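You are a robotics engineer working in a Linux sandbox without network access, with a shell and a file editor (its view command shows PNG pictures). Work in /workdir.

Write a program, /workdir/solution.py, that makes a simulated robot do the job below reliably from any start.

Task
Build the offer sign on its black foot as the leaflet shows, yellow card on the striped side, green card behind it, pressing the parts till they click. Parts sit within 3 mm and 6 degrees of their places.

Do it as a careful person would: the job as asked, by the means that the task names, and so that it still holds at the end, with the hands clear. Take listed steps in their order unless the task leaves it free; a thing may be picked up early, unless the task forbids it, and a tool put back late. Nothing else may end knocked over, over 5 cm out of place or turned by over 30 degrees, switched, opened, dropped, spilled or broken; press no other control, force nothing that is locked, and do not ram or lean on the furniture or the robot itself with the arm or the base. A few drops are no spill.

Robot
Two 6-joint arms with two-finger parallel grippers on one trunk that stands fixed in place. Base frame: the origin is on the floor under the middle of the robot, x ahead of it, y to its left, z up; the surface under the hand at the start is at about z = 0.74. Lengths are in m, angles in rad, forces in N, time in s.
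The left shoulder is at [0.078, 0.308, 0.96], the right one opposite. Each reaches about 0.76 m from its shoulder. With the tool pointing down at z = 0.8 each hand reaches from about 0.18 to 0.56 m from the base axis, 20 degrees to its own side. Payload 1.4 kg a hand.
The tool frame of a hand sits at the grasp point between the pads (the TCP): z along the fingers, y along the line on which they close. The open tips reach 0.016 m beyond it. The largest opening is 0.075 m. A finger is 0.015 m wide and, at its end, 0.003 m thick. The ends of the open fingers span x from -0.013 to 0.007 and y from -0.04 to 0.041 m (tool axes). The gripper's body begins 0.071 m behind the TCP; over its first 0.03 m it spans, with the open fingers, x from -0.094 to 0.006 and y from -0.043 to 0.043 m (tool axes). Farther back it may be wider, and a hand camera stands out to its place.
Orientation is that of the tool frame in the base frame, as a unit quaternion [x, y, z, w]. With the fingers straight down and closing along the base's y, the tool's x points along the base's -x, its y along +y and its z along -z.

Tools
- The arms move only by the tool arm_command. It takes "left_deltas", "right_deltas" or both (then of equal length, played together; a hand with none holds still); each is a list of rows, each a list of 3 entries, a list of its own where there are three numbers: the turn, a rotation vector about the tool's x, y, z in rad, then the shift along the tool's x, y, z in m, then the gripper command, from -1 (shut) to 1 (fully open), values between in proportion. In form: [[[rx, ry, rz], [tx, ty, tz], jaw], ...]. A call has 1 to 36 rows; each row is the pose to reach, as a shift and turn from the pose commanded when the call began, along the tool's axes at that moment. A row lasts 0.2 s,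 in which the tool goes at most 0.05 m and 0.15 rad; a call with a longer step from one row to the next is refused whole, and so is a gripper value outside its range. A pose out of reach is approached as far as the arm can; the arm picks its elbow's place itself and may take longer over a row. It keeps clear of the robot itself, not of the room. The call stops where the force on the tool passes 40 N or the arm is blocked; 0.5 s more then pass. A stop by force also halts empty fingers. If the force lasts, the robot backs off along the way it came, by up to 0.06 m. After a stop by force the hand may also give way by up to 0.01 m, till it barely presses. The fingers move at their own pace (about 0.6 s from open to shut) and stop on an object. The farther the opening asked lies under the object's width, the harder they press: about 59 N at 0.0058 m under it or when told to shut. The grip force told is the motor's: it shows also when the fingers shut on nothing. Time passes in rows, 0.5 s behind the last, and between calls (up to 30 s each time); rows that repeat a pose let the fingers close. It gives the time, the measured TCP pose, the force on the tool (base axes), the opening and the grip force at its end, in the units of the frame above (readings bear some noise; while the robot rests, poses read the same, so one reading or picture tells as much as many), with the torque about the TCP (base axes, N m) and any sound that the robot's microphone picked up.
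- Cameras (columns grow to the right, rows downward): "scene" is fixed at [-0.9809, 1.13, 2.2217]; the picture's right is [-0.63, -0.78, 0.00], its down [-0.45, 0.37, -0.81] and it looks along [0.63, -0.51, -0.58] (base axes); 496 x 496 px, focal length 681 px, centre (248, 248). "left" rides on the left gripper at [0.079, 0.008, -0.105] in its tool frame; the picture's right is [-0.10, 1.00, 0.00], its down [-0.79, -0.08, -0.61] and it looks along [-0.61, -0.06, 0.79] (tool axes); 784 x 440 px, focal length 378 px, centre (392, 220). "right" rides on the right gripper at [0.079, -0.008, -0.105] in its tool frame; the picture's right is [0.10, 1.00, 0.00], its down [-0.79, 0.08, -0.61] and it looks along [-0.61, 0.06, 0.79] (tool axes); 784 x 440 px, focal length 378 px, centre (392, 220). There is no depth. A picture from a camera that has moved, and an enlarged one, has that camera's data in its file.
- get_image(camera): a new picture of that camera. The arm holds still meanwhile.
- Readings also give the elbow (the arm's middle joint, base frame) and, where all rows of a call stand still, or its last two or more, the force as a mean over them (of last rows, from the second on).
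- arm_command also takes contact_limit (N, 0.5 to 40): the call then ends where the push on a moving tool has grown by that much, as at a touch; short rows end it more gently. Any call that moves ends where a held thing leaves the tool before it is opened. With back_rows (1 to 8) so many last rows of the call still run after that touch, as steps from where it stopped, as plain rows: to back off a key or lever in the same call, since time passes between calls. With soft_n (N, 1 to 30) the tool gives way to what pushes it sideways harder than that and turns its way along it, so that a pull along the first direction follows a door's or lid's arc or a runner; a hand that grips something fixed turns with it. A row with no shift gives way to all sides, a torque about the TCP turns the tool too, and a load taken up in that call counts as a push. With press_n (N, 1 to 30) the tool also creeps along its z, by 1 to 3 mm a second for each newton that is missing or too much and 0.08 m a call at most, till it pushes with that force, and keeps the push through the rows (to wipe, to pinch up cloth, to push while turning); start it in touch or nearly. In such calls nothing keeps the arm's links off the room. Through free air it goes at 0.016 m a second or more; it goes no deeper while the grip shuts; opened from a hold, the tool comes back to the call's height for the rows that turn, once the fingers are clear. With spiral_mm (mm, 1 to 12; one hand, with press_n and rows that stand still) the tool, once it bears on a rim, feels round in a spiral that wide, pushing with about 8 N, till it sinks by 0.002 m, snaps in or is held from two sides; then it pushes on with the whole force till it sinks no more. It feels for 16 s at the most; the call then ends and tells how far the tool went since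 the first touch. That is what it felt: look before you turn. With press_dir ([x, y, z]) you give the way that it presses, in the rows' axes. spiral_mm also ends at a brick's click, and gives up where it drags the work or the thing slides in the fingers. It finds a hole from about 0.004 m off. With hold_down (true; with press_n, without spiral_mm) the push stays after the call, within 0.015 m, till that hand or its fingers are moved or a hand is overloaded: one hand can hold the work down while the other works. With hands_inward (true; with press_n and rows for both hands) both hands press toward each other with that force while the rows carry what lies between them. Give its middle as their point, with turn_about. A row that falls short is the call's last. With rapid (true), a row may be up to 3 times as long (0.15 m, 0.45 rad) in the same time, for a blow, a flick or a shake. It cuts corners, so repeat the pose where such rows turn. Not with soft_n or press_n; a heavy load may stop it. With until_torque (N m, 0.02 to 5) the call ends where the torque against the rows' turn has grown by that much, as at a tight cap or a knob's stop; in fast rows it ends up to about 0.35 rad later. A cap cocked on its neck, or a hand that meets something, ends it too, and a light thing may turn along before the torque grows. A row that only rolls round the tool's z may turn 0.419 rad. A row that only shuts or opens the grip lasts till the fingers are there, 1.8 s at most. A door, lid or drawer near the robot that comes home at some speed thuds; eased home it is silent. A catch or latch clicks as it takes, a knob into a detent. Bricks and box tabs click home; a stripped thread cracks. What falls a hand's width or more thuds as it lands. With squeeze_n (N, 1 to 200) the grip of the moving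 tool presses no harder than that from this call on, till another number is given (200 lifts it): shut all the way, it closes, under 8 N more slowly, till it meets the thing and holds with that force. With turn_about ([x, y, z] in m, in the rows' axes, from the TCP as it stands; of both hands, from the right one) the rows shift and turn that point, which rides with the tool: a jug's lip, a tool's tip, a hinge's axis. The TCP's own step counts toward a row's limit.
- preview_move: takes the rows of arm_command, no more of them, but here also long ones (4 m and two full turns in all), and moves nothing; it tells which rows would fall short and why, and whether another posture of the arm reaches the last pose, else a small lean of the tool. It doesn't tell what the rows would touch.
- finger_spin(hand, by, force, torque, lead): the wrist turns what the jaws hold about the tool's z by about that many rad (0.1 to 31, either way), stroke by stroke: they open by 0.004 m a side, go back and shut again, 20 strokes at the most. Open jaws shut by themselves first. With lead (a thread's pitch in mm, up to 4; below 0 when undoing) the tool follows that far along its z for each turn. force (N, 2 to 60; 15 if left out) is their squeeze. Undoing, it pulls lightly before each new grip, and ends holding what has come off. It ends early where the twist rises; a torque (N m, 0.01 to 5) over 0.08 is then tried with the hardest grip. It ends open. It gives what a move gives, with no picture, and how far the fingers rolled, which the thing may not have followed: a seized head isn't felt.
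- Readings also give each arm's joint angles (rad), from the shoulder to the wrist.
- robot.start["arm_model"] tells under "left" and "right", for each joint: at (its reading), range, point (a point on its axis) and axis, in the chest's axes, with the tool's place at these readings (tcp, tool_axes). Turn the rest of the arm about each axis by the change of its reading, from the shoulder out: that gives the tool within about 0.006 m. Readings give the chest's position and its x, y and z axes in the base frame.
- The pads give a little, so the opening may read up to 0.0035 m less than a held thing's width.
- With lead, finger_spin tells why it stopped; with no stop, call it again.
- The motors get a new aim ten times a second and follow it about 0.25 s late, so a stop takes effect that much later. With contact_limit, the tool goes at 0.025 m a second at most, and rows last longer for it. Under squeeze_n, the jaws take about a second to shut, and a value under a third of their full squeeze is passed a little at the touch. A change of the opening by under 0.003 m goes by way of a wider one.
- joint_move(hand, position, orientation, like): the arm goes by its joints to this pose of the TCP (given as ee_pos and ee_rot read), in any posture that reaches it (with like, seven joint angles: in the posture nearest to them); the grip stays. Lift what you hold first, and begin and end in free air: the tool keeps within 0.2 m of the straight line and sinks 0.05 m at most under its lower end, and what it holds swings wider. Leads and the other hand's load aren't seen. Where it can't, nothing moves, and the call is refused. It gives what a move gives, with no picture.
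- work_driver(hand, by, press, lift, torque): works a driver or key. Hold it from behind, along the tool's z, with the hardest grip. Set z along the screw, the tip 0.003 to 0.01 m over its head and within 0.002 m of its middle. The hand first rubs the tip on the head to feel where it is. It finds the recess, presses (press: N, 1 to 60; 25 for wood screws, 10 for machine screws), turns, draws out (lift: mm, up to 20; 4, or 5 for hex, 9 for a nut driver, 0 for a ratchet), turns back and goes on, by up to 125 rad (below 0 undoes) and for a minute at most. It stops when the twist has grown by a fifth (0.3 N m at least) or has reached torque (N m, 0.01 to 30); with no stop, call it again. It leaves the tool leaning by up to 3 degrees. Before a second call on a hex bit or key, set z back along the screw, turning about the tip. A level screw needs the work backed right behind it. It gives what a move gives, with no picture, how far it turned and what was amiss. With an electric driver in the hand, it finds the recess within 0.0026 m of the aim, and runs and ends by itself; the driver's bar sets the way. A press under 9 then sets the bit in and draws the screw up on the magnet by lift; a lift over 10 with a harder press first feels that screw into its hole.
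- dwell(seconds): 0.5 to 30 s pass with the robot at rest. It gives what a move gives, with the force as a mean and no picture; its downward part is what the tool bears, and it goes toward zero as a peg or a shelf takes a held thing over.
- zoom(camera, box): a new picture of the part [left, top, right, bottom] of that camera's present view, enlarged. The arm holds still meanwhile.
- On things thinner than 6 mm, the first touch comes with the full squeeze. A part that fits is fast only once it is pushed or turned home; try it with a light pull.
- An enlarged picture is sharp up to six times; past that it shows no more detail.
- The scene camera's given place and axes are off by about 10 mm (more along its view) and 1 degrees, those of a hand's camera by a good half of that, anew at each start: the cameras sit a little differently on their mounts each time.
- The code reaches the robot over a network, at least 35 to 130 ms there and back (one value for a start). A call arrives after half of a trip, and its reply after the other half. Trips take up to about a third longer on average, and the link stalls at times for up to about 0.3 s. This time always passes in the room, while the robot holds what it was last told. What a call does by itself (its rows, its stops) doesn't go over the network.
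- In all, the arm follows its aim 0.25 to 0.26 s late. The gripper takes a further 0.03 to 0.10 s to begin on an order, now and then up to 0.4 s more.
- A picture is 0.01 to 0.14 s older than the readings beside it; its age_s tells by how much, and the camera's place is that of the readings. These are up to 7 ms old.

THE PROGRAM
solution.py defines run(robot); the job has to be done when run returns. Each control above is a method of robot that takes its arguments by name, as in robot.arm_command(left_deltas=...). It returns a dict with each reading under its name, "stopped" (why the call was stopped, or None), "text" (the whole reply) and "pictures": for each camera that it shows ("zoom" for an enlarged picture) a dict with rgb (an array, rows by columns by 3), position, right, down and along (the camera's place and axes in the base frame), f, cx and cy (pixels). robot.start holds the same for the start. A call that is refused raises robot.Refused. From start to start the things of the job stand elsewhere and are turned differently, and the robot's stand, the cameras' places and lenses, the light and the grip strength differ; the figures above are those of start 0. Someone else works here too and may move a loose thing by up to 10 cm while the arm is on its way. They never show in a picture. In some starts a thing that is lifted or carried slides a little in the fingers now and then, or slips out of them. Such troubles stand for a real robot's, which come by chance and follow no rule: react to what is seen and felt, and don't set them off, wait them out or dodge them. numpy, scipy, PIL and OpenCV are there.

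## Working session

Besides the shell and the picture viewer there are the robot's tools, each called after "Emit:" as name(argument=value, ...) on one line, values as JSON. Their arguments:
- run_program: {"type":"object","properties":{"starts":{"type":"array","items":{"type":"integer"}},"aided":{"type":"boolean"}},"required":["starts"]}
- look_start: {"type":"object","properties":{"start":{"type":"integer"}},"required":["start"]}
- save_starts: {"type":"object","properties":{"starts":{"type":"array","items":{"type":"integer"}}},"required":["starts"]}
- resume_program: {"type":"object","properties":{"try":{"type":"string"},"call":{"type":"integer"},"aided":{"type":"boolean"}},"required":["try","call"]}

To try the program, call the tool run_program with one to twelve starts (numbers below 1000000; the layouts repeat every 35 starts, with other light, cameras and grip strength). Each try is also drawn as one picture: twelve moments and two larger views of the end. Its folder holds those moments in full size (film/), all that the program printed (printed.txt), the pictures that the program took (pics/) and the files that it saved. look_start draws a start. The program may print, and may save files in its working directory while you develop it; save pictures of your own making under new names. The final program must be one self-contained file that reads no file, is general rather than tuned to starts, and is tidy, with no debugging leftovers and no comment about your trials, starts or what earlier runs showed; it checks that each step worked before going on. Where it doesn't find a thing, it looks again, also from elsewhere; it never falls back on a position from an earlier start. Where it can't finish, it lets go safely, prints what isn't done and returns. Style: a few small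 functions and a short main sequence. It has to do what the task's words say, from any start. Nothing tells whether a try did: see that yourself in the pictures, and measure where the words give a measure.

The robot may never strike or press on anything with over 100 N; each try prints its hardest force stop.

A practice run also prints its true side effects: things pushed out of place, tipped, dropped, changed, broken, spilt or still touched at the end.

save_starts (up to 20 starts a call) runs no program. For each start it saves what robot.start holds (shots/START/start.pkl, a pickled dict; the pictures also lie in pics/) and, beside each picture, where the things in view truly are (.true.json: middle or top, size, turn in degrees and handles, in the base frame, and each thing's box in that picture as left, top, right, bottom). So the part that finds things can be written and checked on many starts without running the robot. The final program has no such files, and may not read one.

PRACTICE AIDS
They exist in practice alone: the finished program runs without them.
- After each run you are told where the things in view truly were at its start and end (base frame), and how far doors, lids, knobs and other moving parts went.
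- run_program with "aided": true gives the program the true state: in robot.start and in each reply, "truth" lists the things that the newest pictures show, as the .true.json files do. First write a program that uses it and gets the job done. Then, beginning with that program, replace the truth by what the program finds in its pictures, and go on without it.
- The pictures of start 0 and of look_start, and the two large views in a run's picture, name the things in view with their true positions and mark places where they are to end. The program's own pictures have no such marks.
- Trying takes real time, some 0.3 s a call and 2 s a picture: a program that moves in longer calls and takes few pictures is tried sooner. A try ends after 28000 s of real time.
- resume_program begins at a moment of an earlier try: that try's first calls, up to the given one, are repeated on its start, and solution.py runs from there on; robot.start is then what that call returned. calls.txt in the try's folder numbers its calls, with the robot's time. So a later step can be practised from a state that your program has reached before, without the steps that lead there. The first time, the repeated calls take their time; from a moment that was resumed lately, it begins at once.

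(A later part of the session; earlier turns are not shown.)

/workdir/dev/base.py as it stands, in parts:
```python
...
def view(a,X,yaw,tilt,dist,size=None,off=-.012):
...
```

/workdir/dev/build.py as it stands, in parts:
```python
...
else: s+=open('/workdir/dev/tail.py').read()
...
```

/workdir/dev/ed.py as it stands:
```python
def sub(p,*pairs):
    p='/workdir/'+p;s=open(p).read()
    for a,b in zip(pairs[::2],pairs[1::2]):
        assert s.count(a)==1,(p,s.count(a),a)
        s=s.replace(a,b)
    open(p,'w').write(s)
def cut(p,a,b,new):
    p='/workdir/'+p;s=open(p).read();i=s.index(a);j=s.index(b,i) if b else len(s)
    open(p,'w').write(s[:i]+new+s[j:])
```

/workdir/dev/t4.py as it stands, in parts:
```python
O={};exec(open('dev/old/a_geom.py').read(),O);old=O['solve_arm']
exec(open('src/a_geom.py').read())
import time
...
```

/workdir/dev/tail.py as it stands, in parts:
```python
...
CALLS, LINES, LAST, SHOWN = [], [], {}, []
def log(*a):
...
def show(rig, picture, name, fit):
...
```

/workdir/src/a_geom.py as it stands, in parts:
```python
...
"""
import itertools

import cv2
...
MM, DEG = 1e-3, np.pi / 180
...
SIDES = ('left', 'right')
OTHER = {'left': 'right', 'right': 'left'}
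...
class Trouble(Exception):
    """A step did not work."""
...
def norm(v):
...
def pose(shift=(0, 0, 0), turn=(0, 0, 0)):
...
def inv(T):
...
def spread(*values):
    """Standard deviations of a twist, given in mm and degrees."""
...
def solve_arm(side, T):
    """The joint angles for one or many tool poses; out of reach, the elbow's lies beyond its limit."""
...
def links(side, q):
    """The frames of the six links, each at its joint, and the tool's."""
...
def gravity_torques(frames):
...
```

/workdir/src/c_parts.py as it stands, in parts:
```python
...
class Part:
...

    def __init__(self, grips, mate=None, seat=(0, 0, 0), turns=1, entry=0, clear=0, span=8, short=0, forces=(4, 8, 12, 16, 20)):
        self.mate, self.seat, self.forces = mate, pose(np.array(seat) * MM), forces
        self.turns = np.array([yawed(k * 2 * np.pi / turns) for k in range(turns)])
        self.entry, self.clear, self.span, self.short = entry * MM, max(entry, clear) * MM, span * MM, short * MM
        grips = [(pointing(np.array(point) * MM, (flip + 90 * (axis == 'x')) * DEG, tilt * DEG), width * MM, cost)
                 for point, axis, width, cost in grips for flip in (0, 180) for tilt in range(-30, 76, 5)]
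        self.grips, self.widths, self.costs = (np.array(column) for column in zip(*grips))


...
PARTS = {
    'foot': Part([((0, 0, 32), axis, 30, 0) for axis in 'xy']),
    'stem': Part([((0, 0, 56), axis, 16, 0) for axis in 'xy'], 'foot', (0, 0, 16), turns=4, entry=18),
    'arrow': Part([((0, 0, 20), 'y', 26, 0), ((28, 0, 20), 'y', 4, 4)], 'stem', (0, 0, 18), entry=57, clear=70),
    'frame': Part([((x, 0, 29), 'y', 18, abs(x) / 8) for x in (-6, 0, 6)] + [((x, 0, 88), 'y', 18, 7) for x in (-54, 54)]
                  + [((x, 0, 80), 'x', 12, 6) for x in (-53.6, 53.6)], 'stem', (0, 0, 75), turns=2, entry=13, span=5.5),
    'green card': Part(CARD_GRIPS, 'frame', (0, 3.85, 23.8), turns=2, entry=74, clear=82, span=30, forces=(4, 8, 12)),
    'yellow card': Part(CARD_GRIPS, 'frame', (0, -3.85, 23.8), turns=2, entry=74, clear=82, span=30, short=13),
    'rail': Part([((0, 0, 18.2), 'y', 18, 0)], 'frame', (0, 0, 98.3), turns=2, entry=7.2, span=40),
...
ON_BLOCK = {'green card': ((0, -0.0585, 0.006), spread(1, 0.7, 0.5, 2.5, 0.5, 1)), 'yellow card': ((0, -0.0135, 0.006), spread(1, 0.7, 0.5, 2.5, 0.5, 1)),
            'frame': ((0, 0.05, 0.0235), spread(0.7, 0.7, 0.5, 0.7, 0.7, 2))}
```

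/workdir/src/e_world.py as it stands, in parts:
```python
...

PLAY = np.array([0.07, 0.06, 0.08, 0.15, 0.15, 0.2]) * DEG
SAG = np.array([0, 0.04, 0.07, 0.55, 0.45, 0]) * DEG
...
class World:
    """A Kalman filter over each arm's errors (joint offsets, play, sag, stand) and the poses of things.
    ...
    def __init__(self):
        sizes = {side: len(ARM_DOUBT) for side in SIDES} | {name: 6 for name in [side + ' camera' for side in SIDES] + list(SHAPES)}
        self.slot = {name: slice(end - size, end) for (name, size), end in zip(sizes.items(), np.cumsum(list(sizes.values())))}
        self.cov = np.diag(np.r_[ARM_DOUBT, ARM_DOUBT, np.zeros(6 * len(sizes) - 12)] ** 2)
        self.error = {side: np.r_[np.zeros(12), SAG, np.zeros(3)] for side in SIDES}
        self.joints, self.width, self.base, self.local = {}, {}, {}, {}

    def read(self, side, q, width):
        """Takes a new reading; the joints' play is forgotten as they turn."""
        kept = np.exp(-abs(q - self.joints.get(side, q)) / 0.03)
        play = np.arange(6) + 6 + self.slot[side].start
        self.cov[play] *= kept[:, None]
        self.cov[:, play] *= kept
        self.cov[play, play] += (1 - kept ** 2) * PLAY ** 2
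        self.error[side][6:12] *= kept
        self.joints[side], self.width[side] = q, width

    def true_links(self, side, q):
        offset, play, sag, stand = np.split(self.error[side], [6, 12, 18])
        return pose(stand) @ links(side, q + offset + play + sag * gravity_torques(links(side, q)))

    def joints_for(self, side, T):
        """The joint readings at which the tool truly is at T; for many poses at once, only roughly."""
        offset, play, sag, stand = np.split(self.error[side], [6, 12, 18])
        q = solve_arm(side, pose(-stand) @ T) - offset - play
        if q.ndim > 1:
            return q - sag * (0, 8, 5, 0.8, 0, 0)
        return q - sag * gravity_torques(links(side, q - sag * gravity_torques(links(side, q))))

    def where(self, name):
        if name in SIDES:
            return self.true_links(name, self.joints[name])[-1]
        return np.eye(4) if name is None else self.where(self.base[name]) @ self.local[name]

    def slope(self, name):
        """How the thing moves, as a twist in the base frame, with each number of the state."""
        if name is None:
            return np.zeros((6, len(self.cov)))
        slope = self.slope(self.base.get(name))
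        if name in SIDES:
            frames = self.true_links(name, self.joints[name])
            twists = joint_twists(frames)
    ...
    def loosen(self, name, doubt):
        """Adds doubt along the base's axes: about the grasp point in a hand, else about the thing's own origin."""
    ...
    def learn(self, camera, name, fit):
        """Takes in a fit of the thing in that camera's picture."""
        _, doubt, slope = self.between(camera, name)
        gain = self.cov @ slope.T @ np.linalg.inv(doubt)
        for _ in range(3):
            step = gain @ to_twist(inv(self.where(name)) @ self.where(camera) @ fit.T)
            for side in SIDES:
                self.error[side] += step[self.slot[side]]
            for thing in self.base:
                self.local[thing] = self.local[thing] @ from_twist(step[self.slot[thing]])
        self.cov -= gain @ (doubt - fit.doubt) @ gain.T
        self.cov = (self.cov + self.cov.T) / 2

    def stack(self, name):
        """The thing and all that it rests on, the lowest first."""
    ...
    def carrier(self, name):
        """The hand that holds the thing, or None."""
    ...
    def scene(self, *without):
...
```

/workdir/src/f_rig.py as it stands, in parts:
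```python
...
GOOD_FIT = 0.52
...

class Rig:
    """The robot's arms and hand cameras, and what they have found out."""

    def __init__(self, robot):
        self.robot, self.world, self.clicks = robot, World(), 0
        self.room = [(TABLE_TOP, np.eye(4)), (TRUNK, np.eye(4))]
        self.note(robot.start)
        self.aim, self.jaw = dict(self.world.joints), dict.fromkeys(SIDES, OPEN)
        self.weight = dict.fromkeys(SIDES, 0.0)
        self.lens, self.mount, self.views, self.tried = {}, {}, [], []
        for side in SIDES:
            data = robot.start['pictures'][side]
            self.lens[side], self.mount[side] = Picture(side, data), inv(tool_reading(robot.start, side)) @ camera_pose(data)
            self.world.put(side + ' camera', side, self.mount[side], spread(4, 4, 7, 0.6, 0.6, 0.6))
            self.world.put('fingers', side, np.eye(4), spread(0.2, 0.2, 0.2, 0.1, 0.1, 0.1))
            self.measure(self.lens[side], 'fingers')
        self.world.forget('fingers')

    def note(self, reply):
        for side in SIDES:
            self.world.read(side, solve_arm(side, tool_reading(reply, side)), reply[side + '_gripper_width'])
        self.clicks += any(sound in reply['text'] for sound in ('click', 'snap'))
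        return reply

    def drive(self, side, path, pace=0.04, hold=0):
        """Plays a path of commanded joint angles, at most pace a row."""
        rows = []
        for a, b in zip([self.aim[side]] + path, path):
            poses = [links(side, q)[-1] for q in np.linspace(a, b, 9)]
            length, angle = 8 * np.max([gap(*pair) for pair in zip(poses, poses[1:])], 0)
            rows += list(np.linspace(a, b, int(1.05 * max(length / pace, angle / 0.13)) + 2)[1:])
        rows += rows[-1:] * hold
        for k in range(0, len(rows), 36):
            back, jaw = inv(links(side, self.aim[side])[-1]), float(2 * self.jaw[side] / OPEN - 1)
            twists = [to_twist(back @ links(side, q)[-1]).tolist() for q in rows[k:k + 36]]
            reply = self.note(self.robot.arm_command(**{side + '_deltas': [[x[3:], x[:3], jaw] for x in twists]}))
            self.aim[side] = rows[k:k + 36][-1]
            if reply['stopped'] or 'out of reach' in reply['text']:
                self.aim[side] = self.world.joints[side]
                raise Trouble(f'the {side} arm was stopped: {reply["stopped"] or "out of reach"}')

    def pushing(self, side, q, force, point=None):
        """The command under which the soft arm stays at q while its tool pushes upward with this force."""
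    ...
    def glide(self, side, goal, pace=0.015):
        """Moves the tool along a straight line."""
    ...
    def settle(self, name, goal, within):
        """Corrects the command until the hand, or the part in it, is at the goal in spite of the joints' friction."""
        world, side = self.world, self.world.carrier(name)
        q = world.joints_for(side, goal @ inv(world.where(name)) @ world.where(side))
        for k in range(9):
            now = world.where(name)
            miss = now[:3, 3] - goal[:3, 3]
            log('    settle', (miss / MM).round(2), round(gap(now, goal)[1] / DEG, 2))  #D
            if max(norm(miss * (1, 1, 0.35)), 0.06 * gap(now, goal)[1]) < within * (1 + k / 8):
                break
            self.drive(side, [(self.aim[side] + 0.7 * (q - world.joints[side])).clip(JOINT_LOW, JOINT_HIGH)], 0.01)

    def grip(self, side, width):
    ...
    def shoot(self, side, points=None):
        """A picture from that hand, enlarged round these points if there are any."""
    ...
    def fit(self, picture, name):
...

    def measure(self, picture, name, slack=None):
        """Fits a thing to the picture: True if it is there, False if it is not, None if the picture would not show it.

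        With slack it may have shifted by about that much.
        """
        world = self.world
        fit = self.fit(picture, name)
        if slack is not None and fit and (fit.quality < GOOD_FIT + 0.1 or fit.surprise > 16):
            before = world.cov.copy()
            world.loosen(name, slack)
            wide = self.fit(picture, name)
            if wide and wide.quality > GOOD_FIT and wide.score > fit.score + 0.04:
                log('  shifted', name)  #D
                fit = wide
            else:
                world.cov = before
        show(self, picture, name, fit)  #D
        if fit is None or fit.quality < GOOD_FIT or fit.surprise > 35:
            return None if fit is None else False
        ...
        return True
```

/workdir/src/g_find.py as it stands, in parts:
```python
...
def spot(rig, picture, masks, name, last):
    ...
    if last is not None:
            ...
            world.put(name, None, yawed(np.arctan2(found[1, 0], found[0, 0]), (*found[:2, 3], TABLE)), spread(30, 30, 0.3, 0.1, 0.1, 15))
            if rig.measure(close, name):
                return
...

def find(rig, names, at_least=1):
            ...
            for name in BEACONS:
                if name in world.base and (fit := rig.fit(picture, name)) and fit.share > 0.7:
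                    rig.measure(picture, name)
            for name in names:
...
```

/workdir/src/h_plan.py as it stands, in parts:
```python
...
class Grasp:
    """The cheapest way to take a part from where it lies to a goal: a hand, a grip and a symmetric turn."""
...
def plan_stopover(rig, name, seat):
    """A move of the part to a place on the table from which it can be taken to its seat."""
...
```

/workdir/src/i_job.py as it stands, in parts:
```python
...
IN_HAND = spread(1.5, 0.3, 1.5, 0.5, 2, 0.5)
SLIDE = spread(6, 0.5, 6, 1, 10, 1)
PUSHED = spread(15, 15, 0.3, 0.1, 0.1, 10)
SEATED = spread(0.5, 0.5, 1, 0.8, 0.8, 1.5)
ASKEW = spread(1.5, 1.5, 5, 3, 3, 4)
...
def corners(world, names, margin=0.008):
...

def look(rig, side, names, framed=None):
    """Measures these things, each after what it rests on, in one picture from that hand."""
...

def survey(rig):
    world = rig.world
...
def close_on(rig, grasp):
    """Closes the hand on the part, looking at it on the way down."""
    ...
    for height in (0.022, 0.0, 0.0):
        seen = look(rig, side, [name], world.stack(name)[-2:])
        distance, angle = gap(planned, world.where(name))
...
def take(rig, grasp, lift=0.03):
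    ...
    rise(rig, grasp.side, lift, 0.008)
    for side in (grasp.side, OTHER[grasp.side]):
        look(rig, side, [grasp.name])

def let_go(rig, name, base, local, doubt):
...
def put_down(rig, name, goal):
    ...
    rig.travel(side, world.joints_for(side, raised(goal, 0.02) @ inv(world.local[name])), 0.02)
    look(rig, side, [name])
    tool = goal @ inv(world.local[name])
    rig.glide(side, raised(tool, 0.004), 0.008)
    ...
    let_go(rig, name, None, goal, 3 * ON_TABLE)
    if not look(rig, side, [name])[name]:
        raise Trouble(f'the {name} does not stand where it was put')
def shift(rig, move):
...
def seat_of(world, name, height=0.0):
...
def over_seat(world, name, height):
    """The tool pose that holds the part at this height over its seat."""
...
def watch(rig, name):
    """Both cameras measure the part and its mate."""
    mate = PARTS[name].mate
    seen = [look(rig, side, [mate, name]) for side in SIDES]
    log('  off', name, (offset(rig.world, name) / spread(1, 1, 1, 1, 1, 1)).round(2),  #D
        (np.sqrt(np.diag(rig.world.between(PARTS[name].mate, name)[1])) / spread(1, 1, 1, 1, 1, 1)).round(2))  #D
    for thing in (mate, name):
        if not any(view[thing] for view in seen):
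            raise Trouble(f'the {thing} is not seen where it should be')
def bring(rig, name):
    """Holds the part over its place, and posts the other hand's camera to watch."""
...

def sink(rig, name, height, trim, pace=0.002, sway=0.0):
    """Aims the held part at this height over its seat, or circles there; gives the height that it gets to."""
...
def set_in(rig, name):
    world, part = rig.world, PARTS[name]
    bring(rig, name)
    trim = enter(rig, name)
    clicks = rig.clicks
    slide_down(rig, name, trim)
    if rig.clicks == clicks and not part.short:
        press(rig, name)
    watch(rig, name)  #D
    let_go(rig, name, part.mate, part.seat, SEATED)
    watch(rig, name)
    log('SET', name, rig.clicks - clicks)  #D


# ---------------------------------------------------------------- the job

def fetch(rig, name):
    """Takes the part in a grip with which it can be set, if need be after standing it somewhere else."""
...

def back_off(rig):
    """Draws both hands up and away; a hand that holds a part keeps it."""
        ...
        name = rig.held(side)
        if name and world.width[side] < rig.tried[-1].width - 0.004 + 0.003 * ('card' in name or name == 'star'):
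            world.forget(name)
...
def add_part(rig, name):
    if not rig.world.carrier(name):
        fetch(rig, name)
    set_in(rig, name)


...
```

View /workdir/dev/v.png

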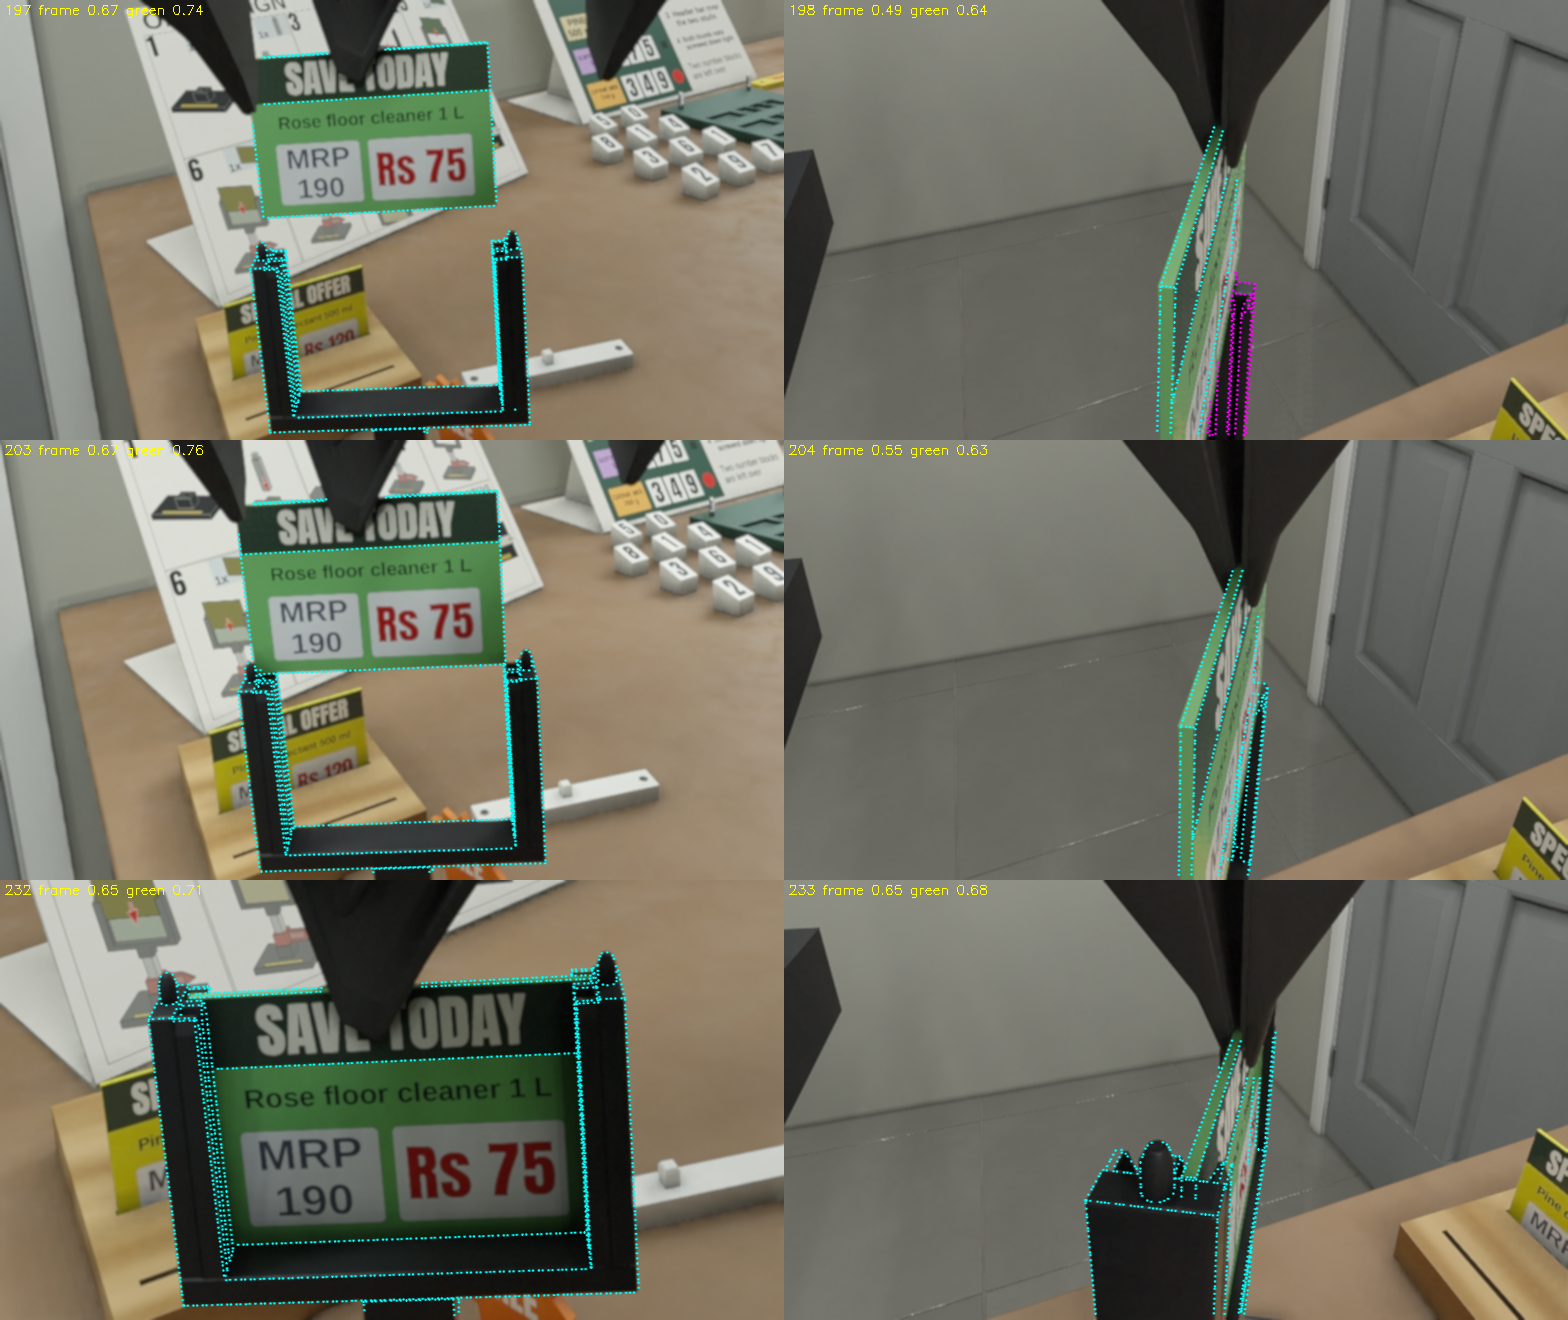

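```bash
cd /workdir; cat > /tmp/e.py <<'E'
from ed import *
sub('src/a_geom.py',"import itertools\n","import copy\nimport itertools\n")
sub('src/e_world.py',"PLAY = np.array([0.07, 0.06, 0.08, 0.15, 0.15, 0.2]) * DEG","PLAY = np.array([0.06, 0.05, 0.06, 0.12, 0.15, 0.22]) * DEG\nBACKLASH = 0.13 * DEG",
"self.joints, self.width, self.base, self.local = {}, {}, {}, {}","self.joints, self.swing, self.width, self.base, self.local = {}, {}, {}, {}, {}")
cut('src/e_world.py',"    def read(self","    def where(",'''    def read(self, side, q, width):
        self.joints[side], self.width[side] = q, width
        self.drag(side, q[0], BACKLASH)

    def drag(self, side, angle, slack):
        """The arm swings after its first motor only once the slack between them is used up."""
        self.swing[side] = np.clip(self.swing.get(side, angle), angle - slack, angle + slack)

    def stir(self, side, path):
        """A move along this path of joint angles shakes up the joints' play."""
        kept = 0.7 * np.exp(-abs(np.array(path) - self.joints[side]).max(0) / 0.03)
        play = np.arange(6) + 6 + self.slot[side].start
        self.cov[play] *= kept[:, None]
        self.cov[:, play] *= kept
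        self.cov[play, play] += (1 - kept ** 2) * PLAY ** 2
        self.error[side][6:12] *= kept
        for q in path:
            self.drag(side, q[0], BACKLASH + 0.5 * DEG)

    def true_links(self, side, q):
        offset, play, sag, stand = np.split(self.error[side], [6, 12, 18])
        lag = np.r_[self.swing[side] - self.joints[side][0], np.zeros(5)]
        return pose(stand) @ links(side, q + lag + offset + play + sag * gravity_torques(links(side, q)))

    def joints_for(self, side, T):
        """The joint readings at which the tool truly is at T; for many poses at once, only roughly."""
        offset, play, sag, stand = np.split(self.error[side], [6, 12, 18])
        q = solve_arm(side, pose(-stand) @ T) - offset - play
        q[..., 0] += np.clip(self.joints[side][0] - self.swing[side] + 2 * (q[..., 0] - self.swing[side]), -BACKLASH, BACKLASH)
        if q.ndim > 1:
            return q - sag * (0, 8, 5, 0.8, 0, 0)
        return q - sag * gravity_torques(links(side, q - sag * gravity_torques(links(side, q))))

''')
sub('src/f_rig.py',"self.robot, self.world, self.clicks = robot, World(), 0","self.robot, self.world, self.clicked = robot, World(), False",
"self.measure(self.lens[side], 'fingers')","self.measure([self.lens[side]], 'fingers')",
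"self.clicks += any(","self.clicked |= any(",
"            reply = self.note(self.robot.arm_command(","            self.world.stir(side, rows[k:k + 36])\n            reply = self.note(self.robot.arm_command(",
"""        q = world.joints_for(side, goal @ inv(world.where(name)) @ world.where(side))
        for k in range(9):
            now = world.where(name)
""","""        for k in range(9):
            now = world.where(name)
            q = world.joints_for(side, goal @ inv(now) @ world.where(side))
""")
cut('src/f_rig.py',"    def measure(self",None,'''    def absorb(self, pictures, name):
        """Fits a thing to each picture in turn and learns from the fits that are good."""
        fits = []
        for picture in pictures:
            if fit := self.fit(picture, name):
                show(self, picture, name, fit)  #D
                fit.good = fit.quality > GOOD_FIT and fit.surprise < 35
                fits.append(fit)
                if fit.good:
                    self.world.learn(picture.side + ' camera', name, fit)
        return fits

    def measure(self, pictures, name, slack=None):
        """True if the pictures show the thing, False if they do not, None if it would be out of their view.

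        With slack it may have shifted by about that much.
        """
        state, before = vars(self.world), copy.deepcopy(vars(self.world))
        fits = self.absorb(pictures, name)
        if slack is not None and any(fit.share > 0.3 and (fit.quality < GOOD_FIT + 0.08 or fit.surprise > 16) for fit in fits):
            unshifted = dict(state)
            state.update(before)
            self.world.loosen(name, slack)
            wide = self.absorb([fit.outline.picture for fit in sorted(fits, key=lambda fit: -fit.share)], name)
            if any(fit.share > 0.3 and fit.quality > GOOD_FIT + 0.08 for fit in wide) and merit(wide) > merit(fits) + 0.06:
                log('  shifted', name)  #D
                fits = wide
            else:
                state.update(unshifted)
        return any(fit.good for fit in fits) if fits else None


''')
sub('src/f_rig.py',"class Rig:","def merit(fits):\n    return np.average([fit.score for fit in fits], weights=[fit.share + 0.01 for fit in fits])\n\n\nclass Rig:")
sub('src/g_find.py',"rig.measure(close, name)","rig.measure([close], name)","rig.measure(picture, name)","rig.measure([picture], name)",
"if name in world.base and (fit := ","if name in world.scene() and (fit := ")
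sub('src/c_parts.py',"span=8, short=0, forces=(4, 8, 12, 16, 20)):","span=8, short=0, snaps=True):","self.mate, self.seat, self.forces = mate, pose(np.array(seat) * MM), forces","self.mate, self.seat, self.snaps = mate, pose(np.array(seat) * MM), snaps",
"clear=82, span=30, forces=(4, 8, 12)),","clear=82, span=30, snaps=False),","span=30, short=13)","span=30, short=13, snaps=False)","entry=57, clear=70)","entry=57, clear=70, snaps=False)")
p='src/i_job.py'
cut(p,"def look(rig","def survey(",'''def look(rig, sides, names, framed=None):
    """Measures these things, each after what it rests on, in one picture from each of these hands."""
    world, seen = rig.world, {}
    pictures = [rig.shoot(side, corners(world, framed or names)) for side in sides]
    for name in [thing for name in names for thing in world.stack(name)]:
        if name not in seen:
            base = world.base[name]
            seen[name] = rig.measure(pictures, name, SLIDE if base in SIDES else PUSHED if base is None else ASKEW)
    return seen


''')
sub(p,"""    for side in SIDES:
        look(rig, side, list(ON_BLOCK), list(ON_BLOCK) + ['block'])""","""    look(rig, SIDES, list(ON_BLOCK), list(ON_BLOCK) + ['block'])""",
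"seen = look(rig, side, [name], world.stack(name)[-2:])","seen = look(rig, [side], [name], world.stack(name)[-2:])",
"""    for side in (grasp.side, OTHER[grasp.side]):
        look(rig, side, [grasp.name])""","""    rig.clicked = False
    look(rig, SIDES, [grasp.name])""",
"    look(rig, side, [name])\n    tool = goal","    look(rig, [side], [name])\n    tool = goal",
"if not look(rig, side, [name])[name]:","if not look(rig, [side], [name])[name]:",
"    seen = [look(rig, side, [mate, name]) for side in SIDES]\n","    seen = look(rig, SIDES, [mate, name])\n",
"if not any(view[thing] for view in seen):","if not seen[thing]:")
cut(p,"def sink(rig","# ---------------------------------------------------------------- the job",'''def line_up(rig, name):
    """Holds the part just over the opening, as both cameras see it."""
    world, part = rig.world, PARTS[name]
    for _ in range(5):
        rig.settle(name, seat_of(world, name, part.entry + 0.003), 0.5 * MM)
        watch(rig, name)
        off = offset(world, name)
        if norm(off[:2]) + part.span * abs(off[5]) < 1.1 * MM and norm(off[3:5]) < 1 * DEG:
            break


def sink(rig, name, height, trim, pace):
    """Aims the held part at this height over its seat; gives the height that it gets to."""
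    world, side = rig.world, rig.world.carrier(name)
    rig.drive(side, [rig.joints_for(side, over_seat(world, name, height)) + trim], pace, hold=1)
    log('  sink', round(height / MM, 1), (offset(world, name) / spread(1, 1, 1, 1, 1, 1)).round(2), np.round(LAST[side + '_contact_force'], 1))  #D
    return offset(world, name)[2]


def enter(rig, name):
    """Lowers the part lightly into the opening; where it lands on the rim, it tries again, more and more widely."""
    world, part, side = rig.world, PARTS[name], rig.world.carrier(name)
    rig.glide(side, over_seat(world, name, part.entry + 0.003), 0.003)
    for k in range(27):
        if k % 3 == 0:
            line_up(rig, name)
        else:
            rig.settle(name, seat_of(world, name, part.entry + 0.003), 0.6 * MM)
        aside = pose(0.05 * MM * k * np.array([np.cos(2.4 * k), np.sin(2.4 * k), 0]))
        trim = 0.4 * (rig.aim[side] - world.joints[side]) + solve_arm(side, aside @ world.where(side)) - solve_arm(side, world.where(side))
        if sink(rig, name, part.entry - 0.007, trim, 0.6 * MM) < part.entry - 0.0028:
            return trim
        rig.glide(side, over_seat(world, name, part.entry + 0.004), 0.003)
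        world.loosen(name, 0.15 * IN_HAND)
    raise Trouble(f'the {name} would not go in')


def slide_down(rig, name, trim):
    part = PARTS[name]
    for height in np.linspace(part.entry - 0.007, part.short, int((part.entry - part.short) / 0.009) + 1)[1:]:
        if sink(rig, name, height, trim, 0.003) > height + 0.011:
            raise Trouble(f'the {name} jams')


def press(rig, name):
    """Pushes the held part straight down, harder and harder till it clicks; one without a catch only lightly."""
    world, side, part = rig.world, rig.world.carrier(name), PARTS[name]
    q = rig.joints_for(side, over_seat(world, name, part.short))
    for force in (5, 9, 14, 20) if part.snaps else () if part.short else (4,):
        if part.snaps and rig.clicked:
            break
        rig.drive(side, [rig.pushing(side, q, -force, world.where(name)[:3, 3])], 0.003, hold=2)
        log('  press', force, (offset(world, name) / spread(1, 1, 1, 1, 1, 1)).round(2), LAST[side + '_mean force'], rig.clicked)  #D
    rig.drive(side, [q], 0.01)


def is_seated(world, name, high=0.002):
    off = offset(world, name)
    return world.base[name] == PARTS[name].mate and norm(off[:2]) < 0.0025 and abs(off[2]) < high and norm(off[3:]) < 5 * DEG


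''')
sub(p,"""    if not rig.world.carrier(name):
        fetch(rig, name)
    set_in(rig, name)
""","""    world, part = rig.world, PARTS[name]
    if is_seated(world, name, high=0.006):
        close_on(rig, best_grasp(rig, name, 0.03))
    else:
        if not world.carrier(name):
            fetch(rig, name)
        bring(rig, name)
        slide_down(rig, name, enter(rig, name))
    press(rig, name)
    let_go(rig, name, part.mate, part.seat, SEATED)
    watch(rig, name)
    log('SET', name, rig.clicked)  #D
    if not is_seated(world, name) or part.snaps and not rig.clicked:
        raise Trouble(f'the {name} is not home')
""")
cut(p,"def fetch(","def back_off(",'''def best_grasp(rig, name, lift):
    grasp = Grasp(rig, rig.world.scene(), name, seat_of(rig.world, name), lift)
    if grasp.cost == np.inf:
        raise Trouble(f'no way to take hold of the {name}')
    log('STEP', name, round(grasp.cost, 1), grasp.side, grasp.grip[:3, 3], round(np.arctan2(-grasp.grip[2, 0], -grasp.grip[2, 2]) / DEG))  #D
    return grasp


def fetch(rig, name):
    """Takes the part in a grip with which it can be set, if need be after standing it somewhere else."""
    world, lift = rig.world, PARTS[name].clear + 0.015
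    if world.base[name] is None and Grasp(rig, world.scene(), name, seat_of(world, name), lift).cost == np.inf:
        shift(rig, plan_stopover(rig, name, seat_of(world, name)))
    take(rig, best_grasp(rig, name, lift), max(0.03, lift - offset(world, name)[2]) if world.base[name] == PARTS[name].mate else 0.03)


''')
sub(p,"if name and world.width[side] < rig.tried[-1].width - 0.004 + 0.003 * ('card' in name or name == 'star'):","if name and world.width[side] < 0.15 * rig.tried[-1].width:")
E
PYTHONPATH=dev python3 /tmp/e.py; python3 dev/build.py; NEW=1 python3 dev/replay.py runs/022_start4 16; tail -3 /tmp/replay.txt
cat > dev/sum.py <<'E'
"""sum.py N: short account of the last N runs"""
import sys,glob,re,os
runs=[a for a in sys.argv[1:] if not a.isdigit()] or sorted(glob.glob('/workdir/runs/*'),key=os.path.getmtime)[-int(sys.argv[1]):]
for d in sorted(runs):
    out=[];pecks=0;lines=open(d+'/log.txt').read().split('\n');first=None
    for l in lines:
        m=re.match(r'\[(\d+)\] +(.*)',l)
        if not m:
            if 'Error' in l or 'Trouble:' in l: out.append('!!'+l[:110])
            continue
        c,t=m[1],m[2]
        if t.startswith('STEP'):
            w=re.match(r'STEP (.*?) ([\d.]+) (\w)\w+ \[(.*)\] (-?\d+)',t);out.append(f'| {w[1][:5]}@{c} {w[2]}{w[3]}{w[5]}');pecks=0;first=None
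        elif t.startswith('sink'):
            h=t.split()[1];first=first or h;pecks+=h==first
        elif t.startswith('SET'): out.append(f'x{pecks}')
        elif t.startswith('press') and float(t.split()[1])>5: out.append('P'+t.split()[1])
        elif t.startswith('shifted'): out.append(f'~{t[8:13]}@{c}')
        elif t.startswith(('TROUBLE','NOTE')): out.append(f'\n   <{c} {t[:130]}>')
        elif t.startswith('TEXT') and "['heard: snap']" not in t: out.append(f'\n   <{c} {t[5:150]}>')
        elif t.startswith('gripped foot'): out.append('footmove')
        elif t.startswith('path') and float(t.split()[-1])>0: out.append(f'tight{t.split()[-1]}@{c}')
        elif t.startswith('cpu'): out.append(f'| {c} calls cpu {t[4:]}')
    print(os.path.basename(d),' '.join(out))
E
```

```text
1481 lines
[16]   foot to [ 0.28  -0.015] -45 17.2 34.3
[16] STEP stem 1.2 left [0.    0.    0.056] 15
[16]   path right 0 159 0.0
```

Emit:
run_program(starts=[4,1,2,3])

```text
start 4: the program ran to its end; ended at 487 s after 327 calls; force stops 0; side effects: none; picture: runs/024_start4/film.png
truly, at the start (base frame, m): sign foot middle [0.411, 0.039, 0.757], turned 87.0 degrees; pointer arrow middle [0.247, 0.187, 0.751], turned -45.0 degrees; green offer card middle [0.333, 0.227, 0.782], turned -90.0 degrees; yellow offer card middle [0.378, 0.227, 0.782], turned -90.0 degrees; sign stem middle [0.351, -0.082, 0.784], turned -122.0 degrees; card frame middle [0.442, 0.227, 0.817], turned -90.0 degrees; top rail middle [0.361, -0.177, 0.75], turned 124.0 degrees; sale star middle [0.301, 0.082, 0.771], turned -52.0 degrees; parts block middle [0.392, 0.227, 0.758], turned -90.0 degrees; offer sign leaflet middle [0.597, 0.057, 0.873], turned -93.0 degrees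; number two block middle [0.51, -0.294, 0.756], turned -85.0 degrees; number nine block middle [0.51, -0.357, 0.756], turned -94.0 degrees
truly, at the end (base frame, m): sign foot middle [0.411, 0.039, 0.757], turned 87.0 degrees; pointer arrow middle [0.412, 0.065, 0.785], turned 87.0 degrees; green offer card middle [0.407, 0.039, 0.892], turned -93.0 degrees; yellow offer card middle [0.415, 0.038, 0.892], turned -94.0 degrees; sign stem middle [0.411, 0.039, 0.8], turned -93.0 degrees; card frame middle [0.411, 0.039, 0.884], turned -93.0 degrees; top rail middle [0.411, 0.039, 0.94], turned 87.0 degrees; sale star middle [0.411, 0.039, 0.973], turned -93.0 degrees; parts block middle [0.392, 0.227, 0.758], turned -90.0 degrees; number nine block middle [0.51, -0.357, 0.756], turned -94.0 degrees; number two block middle [0.51, -0.294, 0.756], turned -85.0 degrees; number seven block middle [0.51, -0.42, 0.756], turned -99.0 degrees; number six block middle [0.582, -0.357, 0.756], turned -94.0 degrees; number three block middle [0.582, -0.294, 0.756], turned -91.0 degrees; number one block middle [0.582, -0.42, 0.756], turned -83.0 degrees

start 1: the program ran to its end; ended at 494 s after 314 calls; force stops 0; side effects: none; picture: runs/024_start1/film.png
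truly, at the start (base frame, m): sign foot middle [0.483, -0.098, 0.757], turned -72.0 degrees; pointer arrow middle [0.331, 0.074, 0.751], turned -10.0 degrees; green offer card middle [0.418, 0.062, 0.782], turned -92.0 degrees; yellow offer card middle [0.463, 0.06, 0.782], turned -92.0 degrees; sign stem middle [0.343, -0.074, 0.784], turned -64.0 degrees; card frame middle [0.527, 0.058, 0.817], turned -92.0 degrees; top rail middle [0.51, -0.334, 0.75], turned 10.0 degrees; sale star middle [0.317, -0.258, 0.771], turned 24.0 degrees; parts block middle [0.477, 0.06, 0.758], turned -92.0 degrees
truly, at the end (base frame, m): sign foot middle [0.447, -0.135, 0.757], turned 30.0 degrees; pointer arrow middle [0.47, -0.122, 0.785], turned 30.0 degrees; yellow offer card middle [0.449, -0.139, 0.892], turned -151.0 degrees; sign stem middle [0.447, -0.135, 0.8], turned -60.0 degrees; card frame middle [0.447, -0.135, 0.884], turned -151.0 degrees; top rail middle [0.447, -0.135, 0.94], turned 29.0 degrees; sale star middle [0.447, -0.135, 0.973], turned 29.0 degrees; number two block middle [0.56, -0.444, 0.756], turned -85.0 degrees; number nine block middle [0.56, -0.507, 0.756], turned -94.0 degrees; parts block middle [0.476, 0.059, 0.758], turned -92.0 degrees; number seven block middle [0.56, -0.57, 0.756], turned -99.0 degrees; number three block middle [0.632, -0.444, 0.756], turned -91.0 degrees

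start 2: the program ran to its end; ended at 486 s after 326 calls; force stops 0; side effects: none; picture: runs/024_start2/film.png
truly, at the start (base frame, m): sign foot middle [0.509, -0.085, 0.757], turned -93.0 degrees; pointer arrow middle [0.36, 0.028, 0.751], turned 39.0 degrees; green offer card middle [0.447, 0.077, 0.782], turned -92.0 degrees; yellow offer card middle [0.492, 0.075, 0.782], turned -92.0 degrees; sign stem middle [0.425, -0.084, 0.784], turned -119.0 degrees; card frame middle [0.555, 0.073, 0.817], turned -92.0 degrees; top rail middle [0.331, -0.193, 0.75], turned 62.0 degrees; sale star middle [0.408, -0.191, 0.771], turned 133.0 degrees; parts block middle [0.505, 0.075, 0.758], turned -92.0 degrees
truly, at the end (base frame, m): sign foot middle [0.329, 0.117, 0.757], turned 0.0 degrees; pointer arrow middle [0.355, 0.116, 0.785], turned -1.0 degrees; green offer card middle [0.329, 0.121, 0.892], turned -1.0 degrees; yellow offer card middle [0.329, 0.113, 0.892], turned -1.0 degrees; sign stem middle [0.329, 0.117, 0.8], turned -91.0 degrees; card frame middle [0.329, 0.117, 0.884], turned -1.0 degrees; top rail middle [0.329, 0.117, 0.94], turned 179.0 degrees; sale star middle [0.329, 0.117, 0.973], turned 179.0 degrees; number two block middle [0.56, -0.444, 0.756], turned -85.0 degrees; number nine block middle [0.56, -0.507, 0.756], turned -94.0 degrees; parts block middle [0.505, 0.075, 0.758], turned -92.0 degrees; number seven block middle [0.56, -0.57, 0.756], turned -99.0 degrees; number three block middle [0.632, -0.444, 0.756], turned -91.0 degrees

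start 3: the program ran to its end; ended at 445 s after 301 calls; force stops 0; side effects: none; picture: runs/024_start3/film.png
truly, at the start (base frame, m): sign foot middle [0.471, -0.163, 0.757], turned -15.0 degrees; pointer arrow middle [0.345, -0.09, 0.751], turned 4.0 degrees; green offer card middle [0.43, 0.004, 0.782], turned -95.0 degrees; yellow offer card middle [0.474, 0.0, 0.782], turned -95.0 degrees; sign stem middle [0.344, -0.193, 0.784], turned -91.0 degrees; card frame middle [0.538, -0.006, 0.817], turned -95.0 degrees; top rail middle [0.514, -0.303, 0.75], turned 44.0 degrees; sale star middle [0.308, 0.053, 0.771], turned -124.0 degrees; parts block middle [0.488, -0.001, 0.758], turned -95.0 degrees; number two block middle [0.56, -0.494, 0.756], turned -85.0 degrees
truly, at the end (base frame, m): sign foot middle [0.471, -0.163, 0.757], turned -15.0 degrees; pointer arrow middle [0.496, -0.17, 0.785], turned -15.0 degrees; green offer card middle [0.472, -0.16, 0.892], turned 165.0 degrees; yellow offer card middle [0.47, -0.167, 0.892], turned 165.0 degrees; sign stem middle [0.471, -0.163, 0.8], turned -105.0 degrees; card frame middle [0.471, -0.163, 0.884], turned -15.0 degrees; top rail middle [0.471, -0.163, 0.94], turned -15.0 degrees; sale star middle [0.471, -0.163, 0.973], turned 165.0 degrees; number two block middle [0.56, -0.494, 0.756], turned -85.0 degrees; number nine block middle [0.56, -0.557, 0.756], turned -94.0 degrees
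```

```bash
cd /workdir; python3 dev/sum.py 4
```

```text
024_start1 
   <21 TROUBLE foot the foot is not where it was> footmove | stem@49 1.1r25 x1 | arrow@82 3.5r5 x1 | frame@120 7.5l35 tight1.8@120 x1 | green@159 1.7r25 ~frame@202 x1 | yello@202 5.3r45 x1 | rail@239 1.1r25 x1 | star@277 2.0r20 x1 | 314 calls cpu 100
024_start2 footmove | stem@40 1.1r20 ~stem@68 x1 | arrow@78 2.1r25 x3 | frame@124 4.3l25 tight0.6@124 x1 | green@164 1.6l20 x1 | yello@210 4.9l40 x1 | rail@256 2.4l25 x1 | star@290 1.9l35 ~star@309 x1 | 326 calls cpu 81
024_start3 | stem@16 1.0r20 x1 | arrow@54 2.4r25 x1 | frame@97 7.9r30 tight1.1@99 x1 | green@137 3.4r30 ~green@146 ~frame@156 ~green@156 
   <156 TROUBLE green card the frame is not seen where it should be> ~green@166 ~frame@173 ~green@173 x1 | yello@193 5.5r40 x1 | rail@232 1.3r25 x1 | star@264 1.6r30 x1 | 301 calls cpu 73
024_start4 | stem@16 1.2l15 x1 | arrow@57 9.3l-10 x4 | frame@124 3.8l25 tight0.9@126 x1 | green@158 2.4r35 x1 | yello@206 6.0l40 x1 | rail@256 1.7l30 x1 | star@289 2.5l35 ~star@307 x1 | 327 calls cpu 78
```

```bash
cd /workdir; ls runs/024_start3 runs/024_start3/film; sed -n '/STEP green/,/SET green/p' runs/024_start3/log.txt | grep -v "settle\|path\|sink\|stem" | cut -c1-110 | head -60; sed -n '14,30p' runs/024_start1/calls.txt; grep -B6 -A12 TROUBLE runs/024_start1/log.txt | cut -c1-120
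```

```text
runs/024_start3:
calls.pkl
calls.txt
film
film.png
log.txt
pics
printed.txt
solution.py

runs/024_start3/film:
00_0s.png
01_20s.png
02_67s.png
03_85s.png
04_116s.png
05_141s.png
06_179s.png
07_210s.png
08_263s.png
09_316s.png
10_396s.png
11_445s.png
[137] STEP green card 3.4 right [-0.02   0.     0.078] 30
[141]     fit r f584 block q0.78 sh0.13 n123 su4
[141]     fit r f584 green card q0.69 sh0.29 n149 su1
[143]     fit r f540 block q0.78 sh0.14 n131 su4
[143]     fit r f540 green card q0.66 sh0.36 n176 su10
[146]     fit r f527 block q0.77 sh0.15 n146 su3
[146]     fit r f527 green card q0.56 sh0.47 n224 su3
[146]     fit r f527 green card q0.66 sh0.48 n226 su6
[146]   shifted green card
[149] gripped green card 0.0011
[152]     fit l f1682 green card q0.78 sh0.10 n36 su0
[152]     fit r f634 green card q0.65 sh0.43 n245 su15
[156]     fit l f678 frame q0.24 sh0.82 n473 su1
[156]     fit r f636 frame q0.50 sh0.18 n150 su0
[156]     fit l f678 frame q0.71 sh0.64 n482 su61
[156]     fit r f636 frame q0.50 sh0.18 n147 su0
[156]   shifted frame
[156]     fit l f678 green card q0.41 sh0.93 n247 su16
[156]     fit r f636 green card q0.68 sh0.43 n248 su14
[156]     fit l f678 green card q0.73 sh1.00 n265 su11
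[156]     fit r f636 green card q0.52 sh0.35 n220 su5
[156]   shifted green card
[156]   off green card [-10.2    3.06  77.9    1.06   2.99   0.17] [5.65 5.63 5.19 3.03 3.02 4.01]
[156] TROUBLE green card the frame is not seen where it should be
[159]     fit r f378 star q0.67 sh1.00 n81 su1
[159]     fit r f378 block q0.72 sh0.79 n104 su2
[159]     fit r f378 rail q0.74 sh1.00 n90 su1
[159]   patch foot [ 0.469 -0.164  0.74 ] (np.float64(0.71), 0.86)
[159]   patch foot [ 0.708 -0.285  0.74 ] (np.float64(0.44), 0.89)
[160]   close foot (np.float64(0.72), 0.86)
[160]     fit r f1076 foot q0.71 sh0.89 n413 su0
[162]     fit l f378 foot q0.73 sh0.78 n101 su0
[162]     fit l f378 star q0.72 sh0.85 n72 su0
[162]     fit l f378 block q0.70 sh0.97 n124 su1
[166]     fit l f685 frame q0.71 sh0.75 n565 su10
[166]     fit r f766 frame q0.44 sh0.06 n62 su2
[166]     fit l f685 green card q0.78 sh0.95 n251 su41
[166]     fit r f766 green card q0.52 sh0.37 n267 su2
[166]     fit l f685 green card q0.78 sh0.95 n251 su3
[166]     fit r f766 green card q0.63 sh0.42 n289 su5
[166]   shifted green card
[166]   off green card [  5.87  -1.53 111.01   0.79  -2.19  -0.2 ] [0.38 0.68 0.25 0.39 0.23 0.41]
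[173]     fit l f773 frame q0.27 sh0.71 n497 su15
[173]     fit r f675 frame q0.47 sh0.22 n209 su7
[173]     fit l f773 frame q0.66 sh0.79 n635 su34
[173]     fit r f675 frame q0.53 sh0.25 n234 su8
[173]   shifted frame
[173]     fit l f773 green card q0.37 sh0.92 n311 su36
[173]     fit r f675 green card q0.64 sh0.41 n253 su1
[173]     fit l f773 green card q0.76 sh0.91 n272 su5
[173]     fit r f675 green card q0.60 sh0.45 n270 su0
[173]   shifted green card
[173]   off green card [ 0.19 -1.07 76.92 -1.35 -0.57  0.7 ] [0.3  0.51 1.07 0.36 0.23 0.41]
[177]     fit l f736 frame q0.65 sh0.85 n652 su3
[177]     fit r f615 frame q0.57 sh0.23 n185 su13
[177]     fit l f736 green card q0.74 sh0.93 n297 su2
[177]     fit r f615 green card q0.58 sh0.45 n245 su1
[177]     fit l f736 green card q0.74 sh0.93 n297 su0
[177]     fit r f615 green card q0.59 sh0.45 n245 su2
[177]   off green card [ 0.65 -0.15 76.4   0.17  0.03  0.08] [0.23 0.33 0.22 0.22 0.17 0.31]
14 26.3 s arm_command
15 26.4 s get_image
16 26.8 s zoom
17 26.9 s zoom
18 52.7 s arm_command
19 54.3 s arm_command
20 57.7 s arm_command
21 57.8 s zoom
22 61.5 s arm_command
23 61.6 s get_image
24 63.0 s zoom
25 67.1 s arm_command
26 67.2 s get_image
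27 91.8 s arm_command
28 95.2 s arm_command
29 95.2 s zoom
30 97.4 s arm_command
[17]   foot to [ 0.415 -0.15 ] -30 16.7 31.6
[17]   foot to [ 0.445 -0.135] 30 16.7 29.5
[17]   path left 0 159 0.0
[19]   path right 0 168 0.0
[21]     fit r f700 foot q0.12 sh0.68 n424 su24
[21]     fit r f700 foot q0.41 sh0.82 n511 su12
[21] TROUBLE foot the foot is not where it was
[21]   path right 0 168 0.0
[23]     fit r f378 arrow q0.67 sh1.00 n74 su0
[23]     fit r f378 block q0.63 sh0.80 n105 su0
[23]     fit r f378 rail q0.74 sh1.00 n80 su0
[23]     fit r f378 stem q0.72 sh1.00 n58 su0
[23]   patch foot [ 0.432 -0.124  0.74 ] (np.float64(0.7), 0.97)
[23]   patch foot [ 0.692 -0.256  0.74 ] None
[24]   close foot (np.float64(0.78), 0.97)
[24]     fit r f1678 foot q0.78 sh0.97 n723 su0
[24]   path left 0 159 0.0
[26]     fit l f378 foot q0.73 sh0.91 n127 su0
[26]     fit l f378 arrow q0.75 sh1.00 n69 su1
```

```bash
cd /workdir; python3 dev/replay.py runs/024_start3 145 146 155 156 172 173 2>&1 | tail -1
```

```text
(no output)
```

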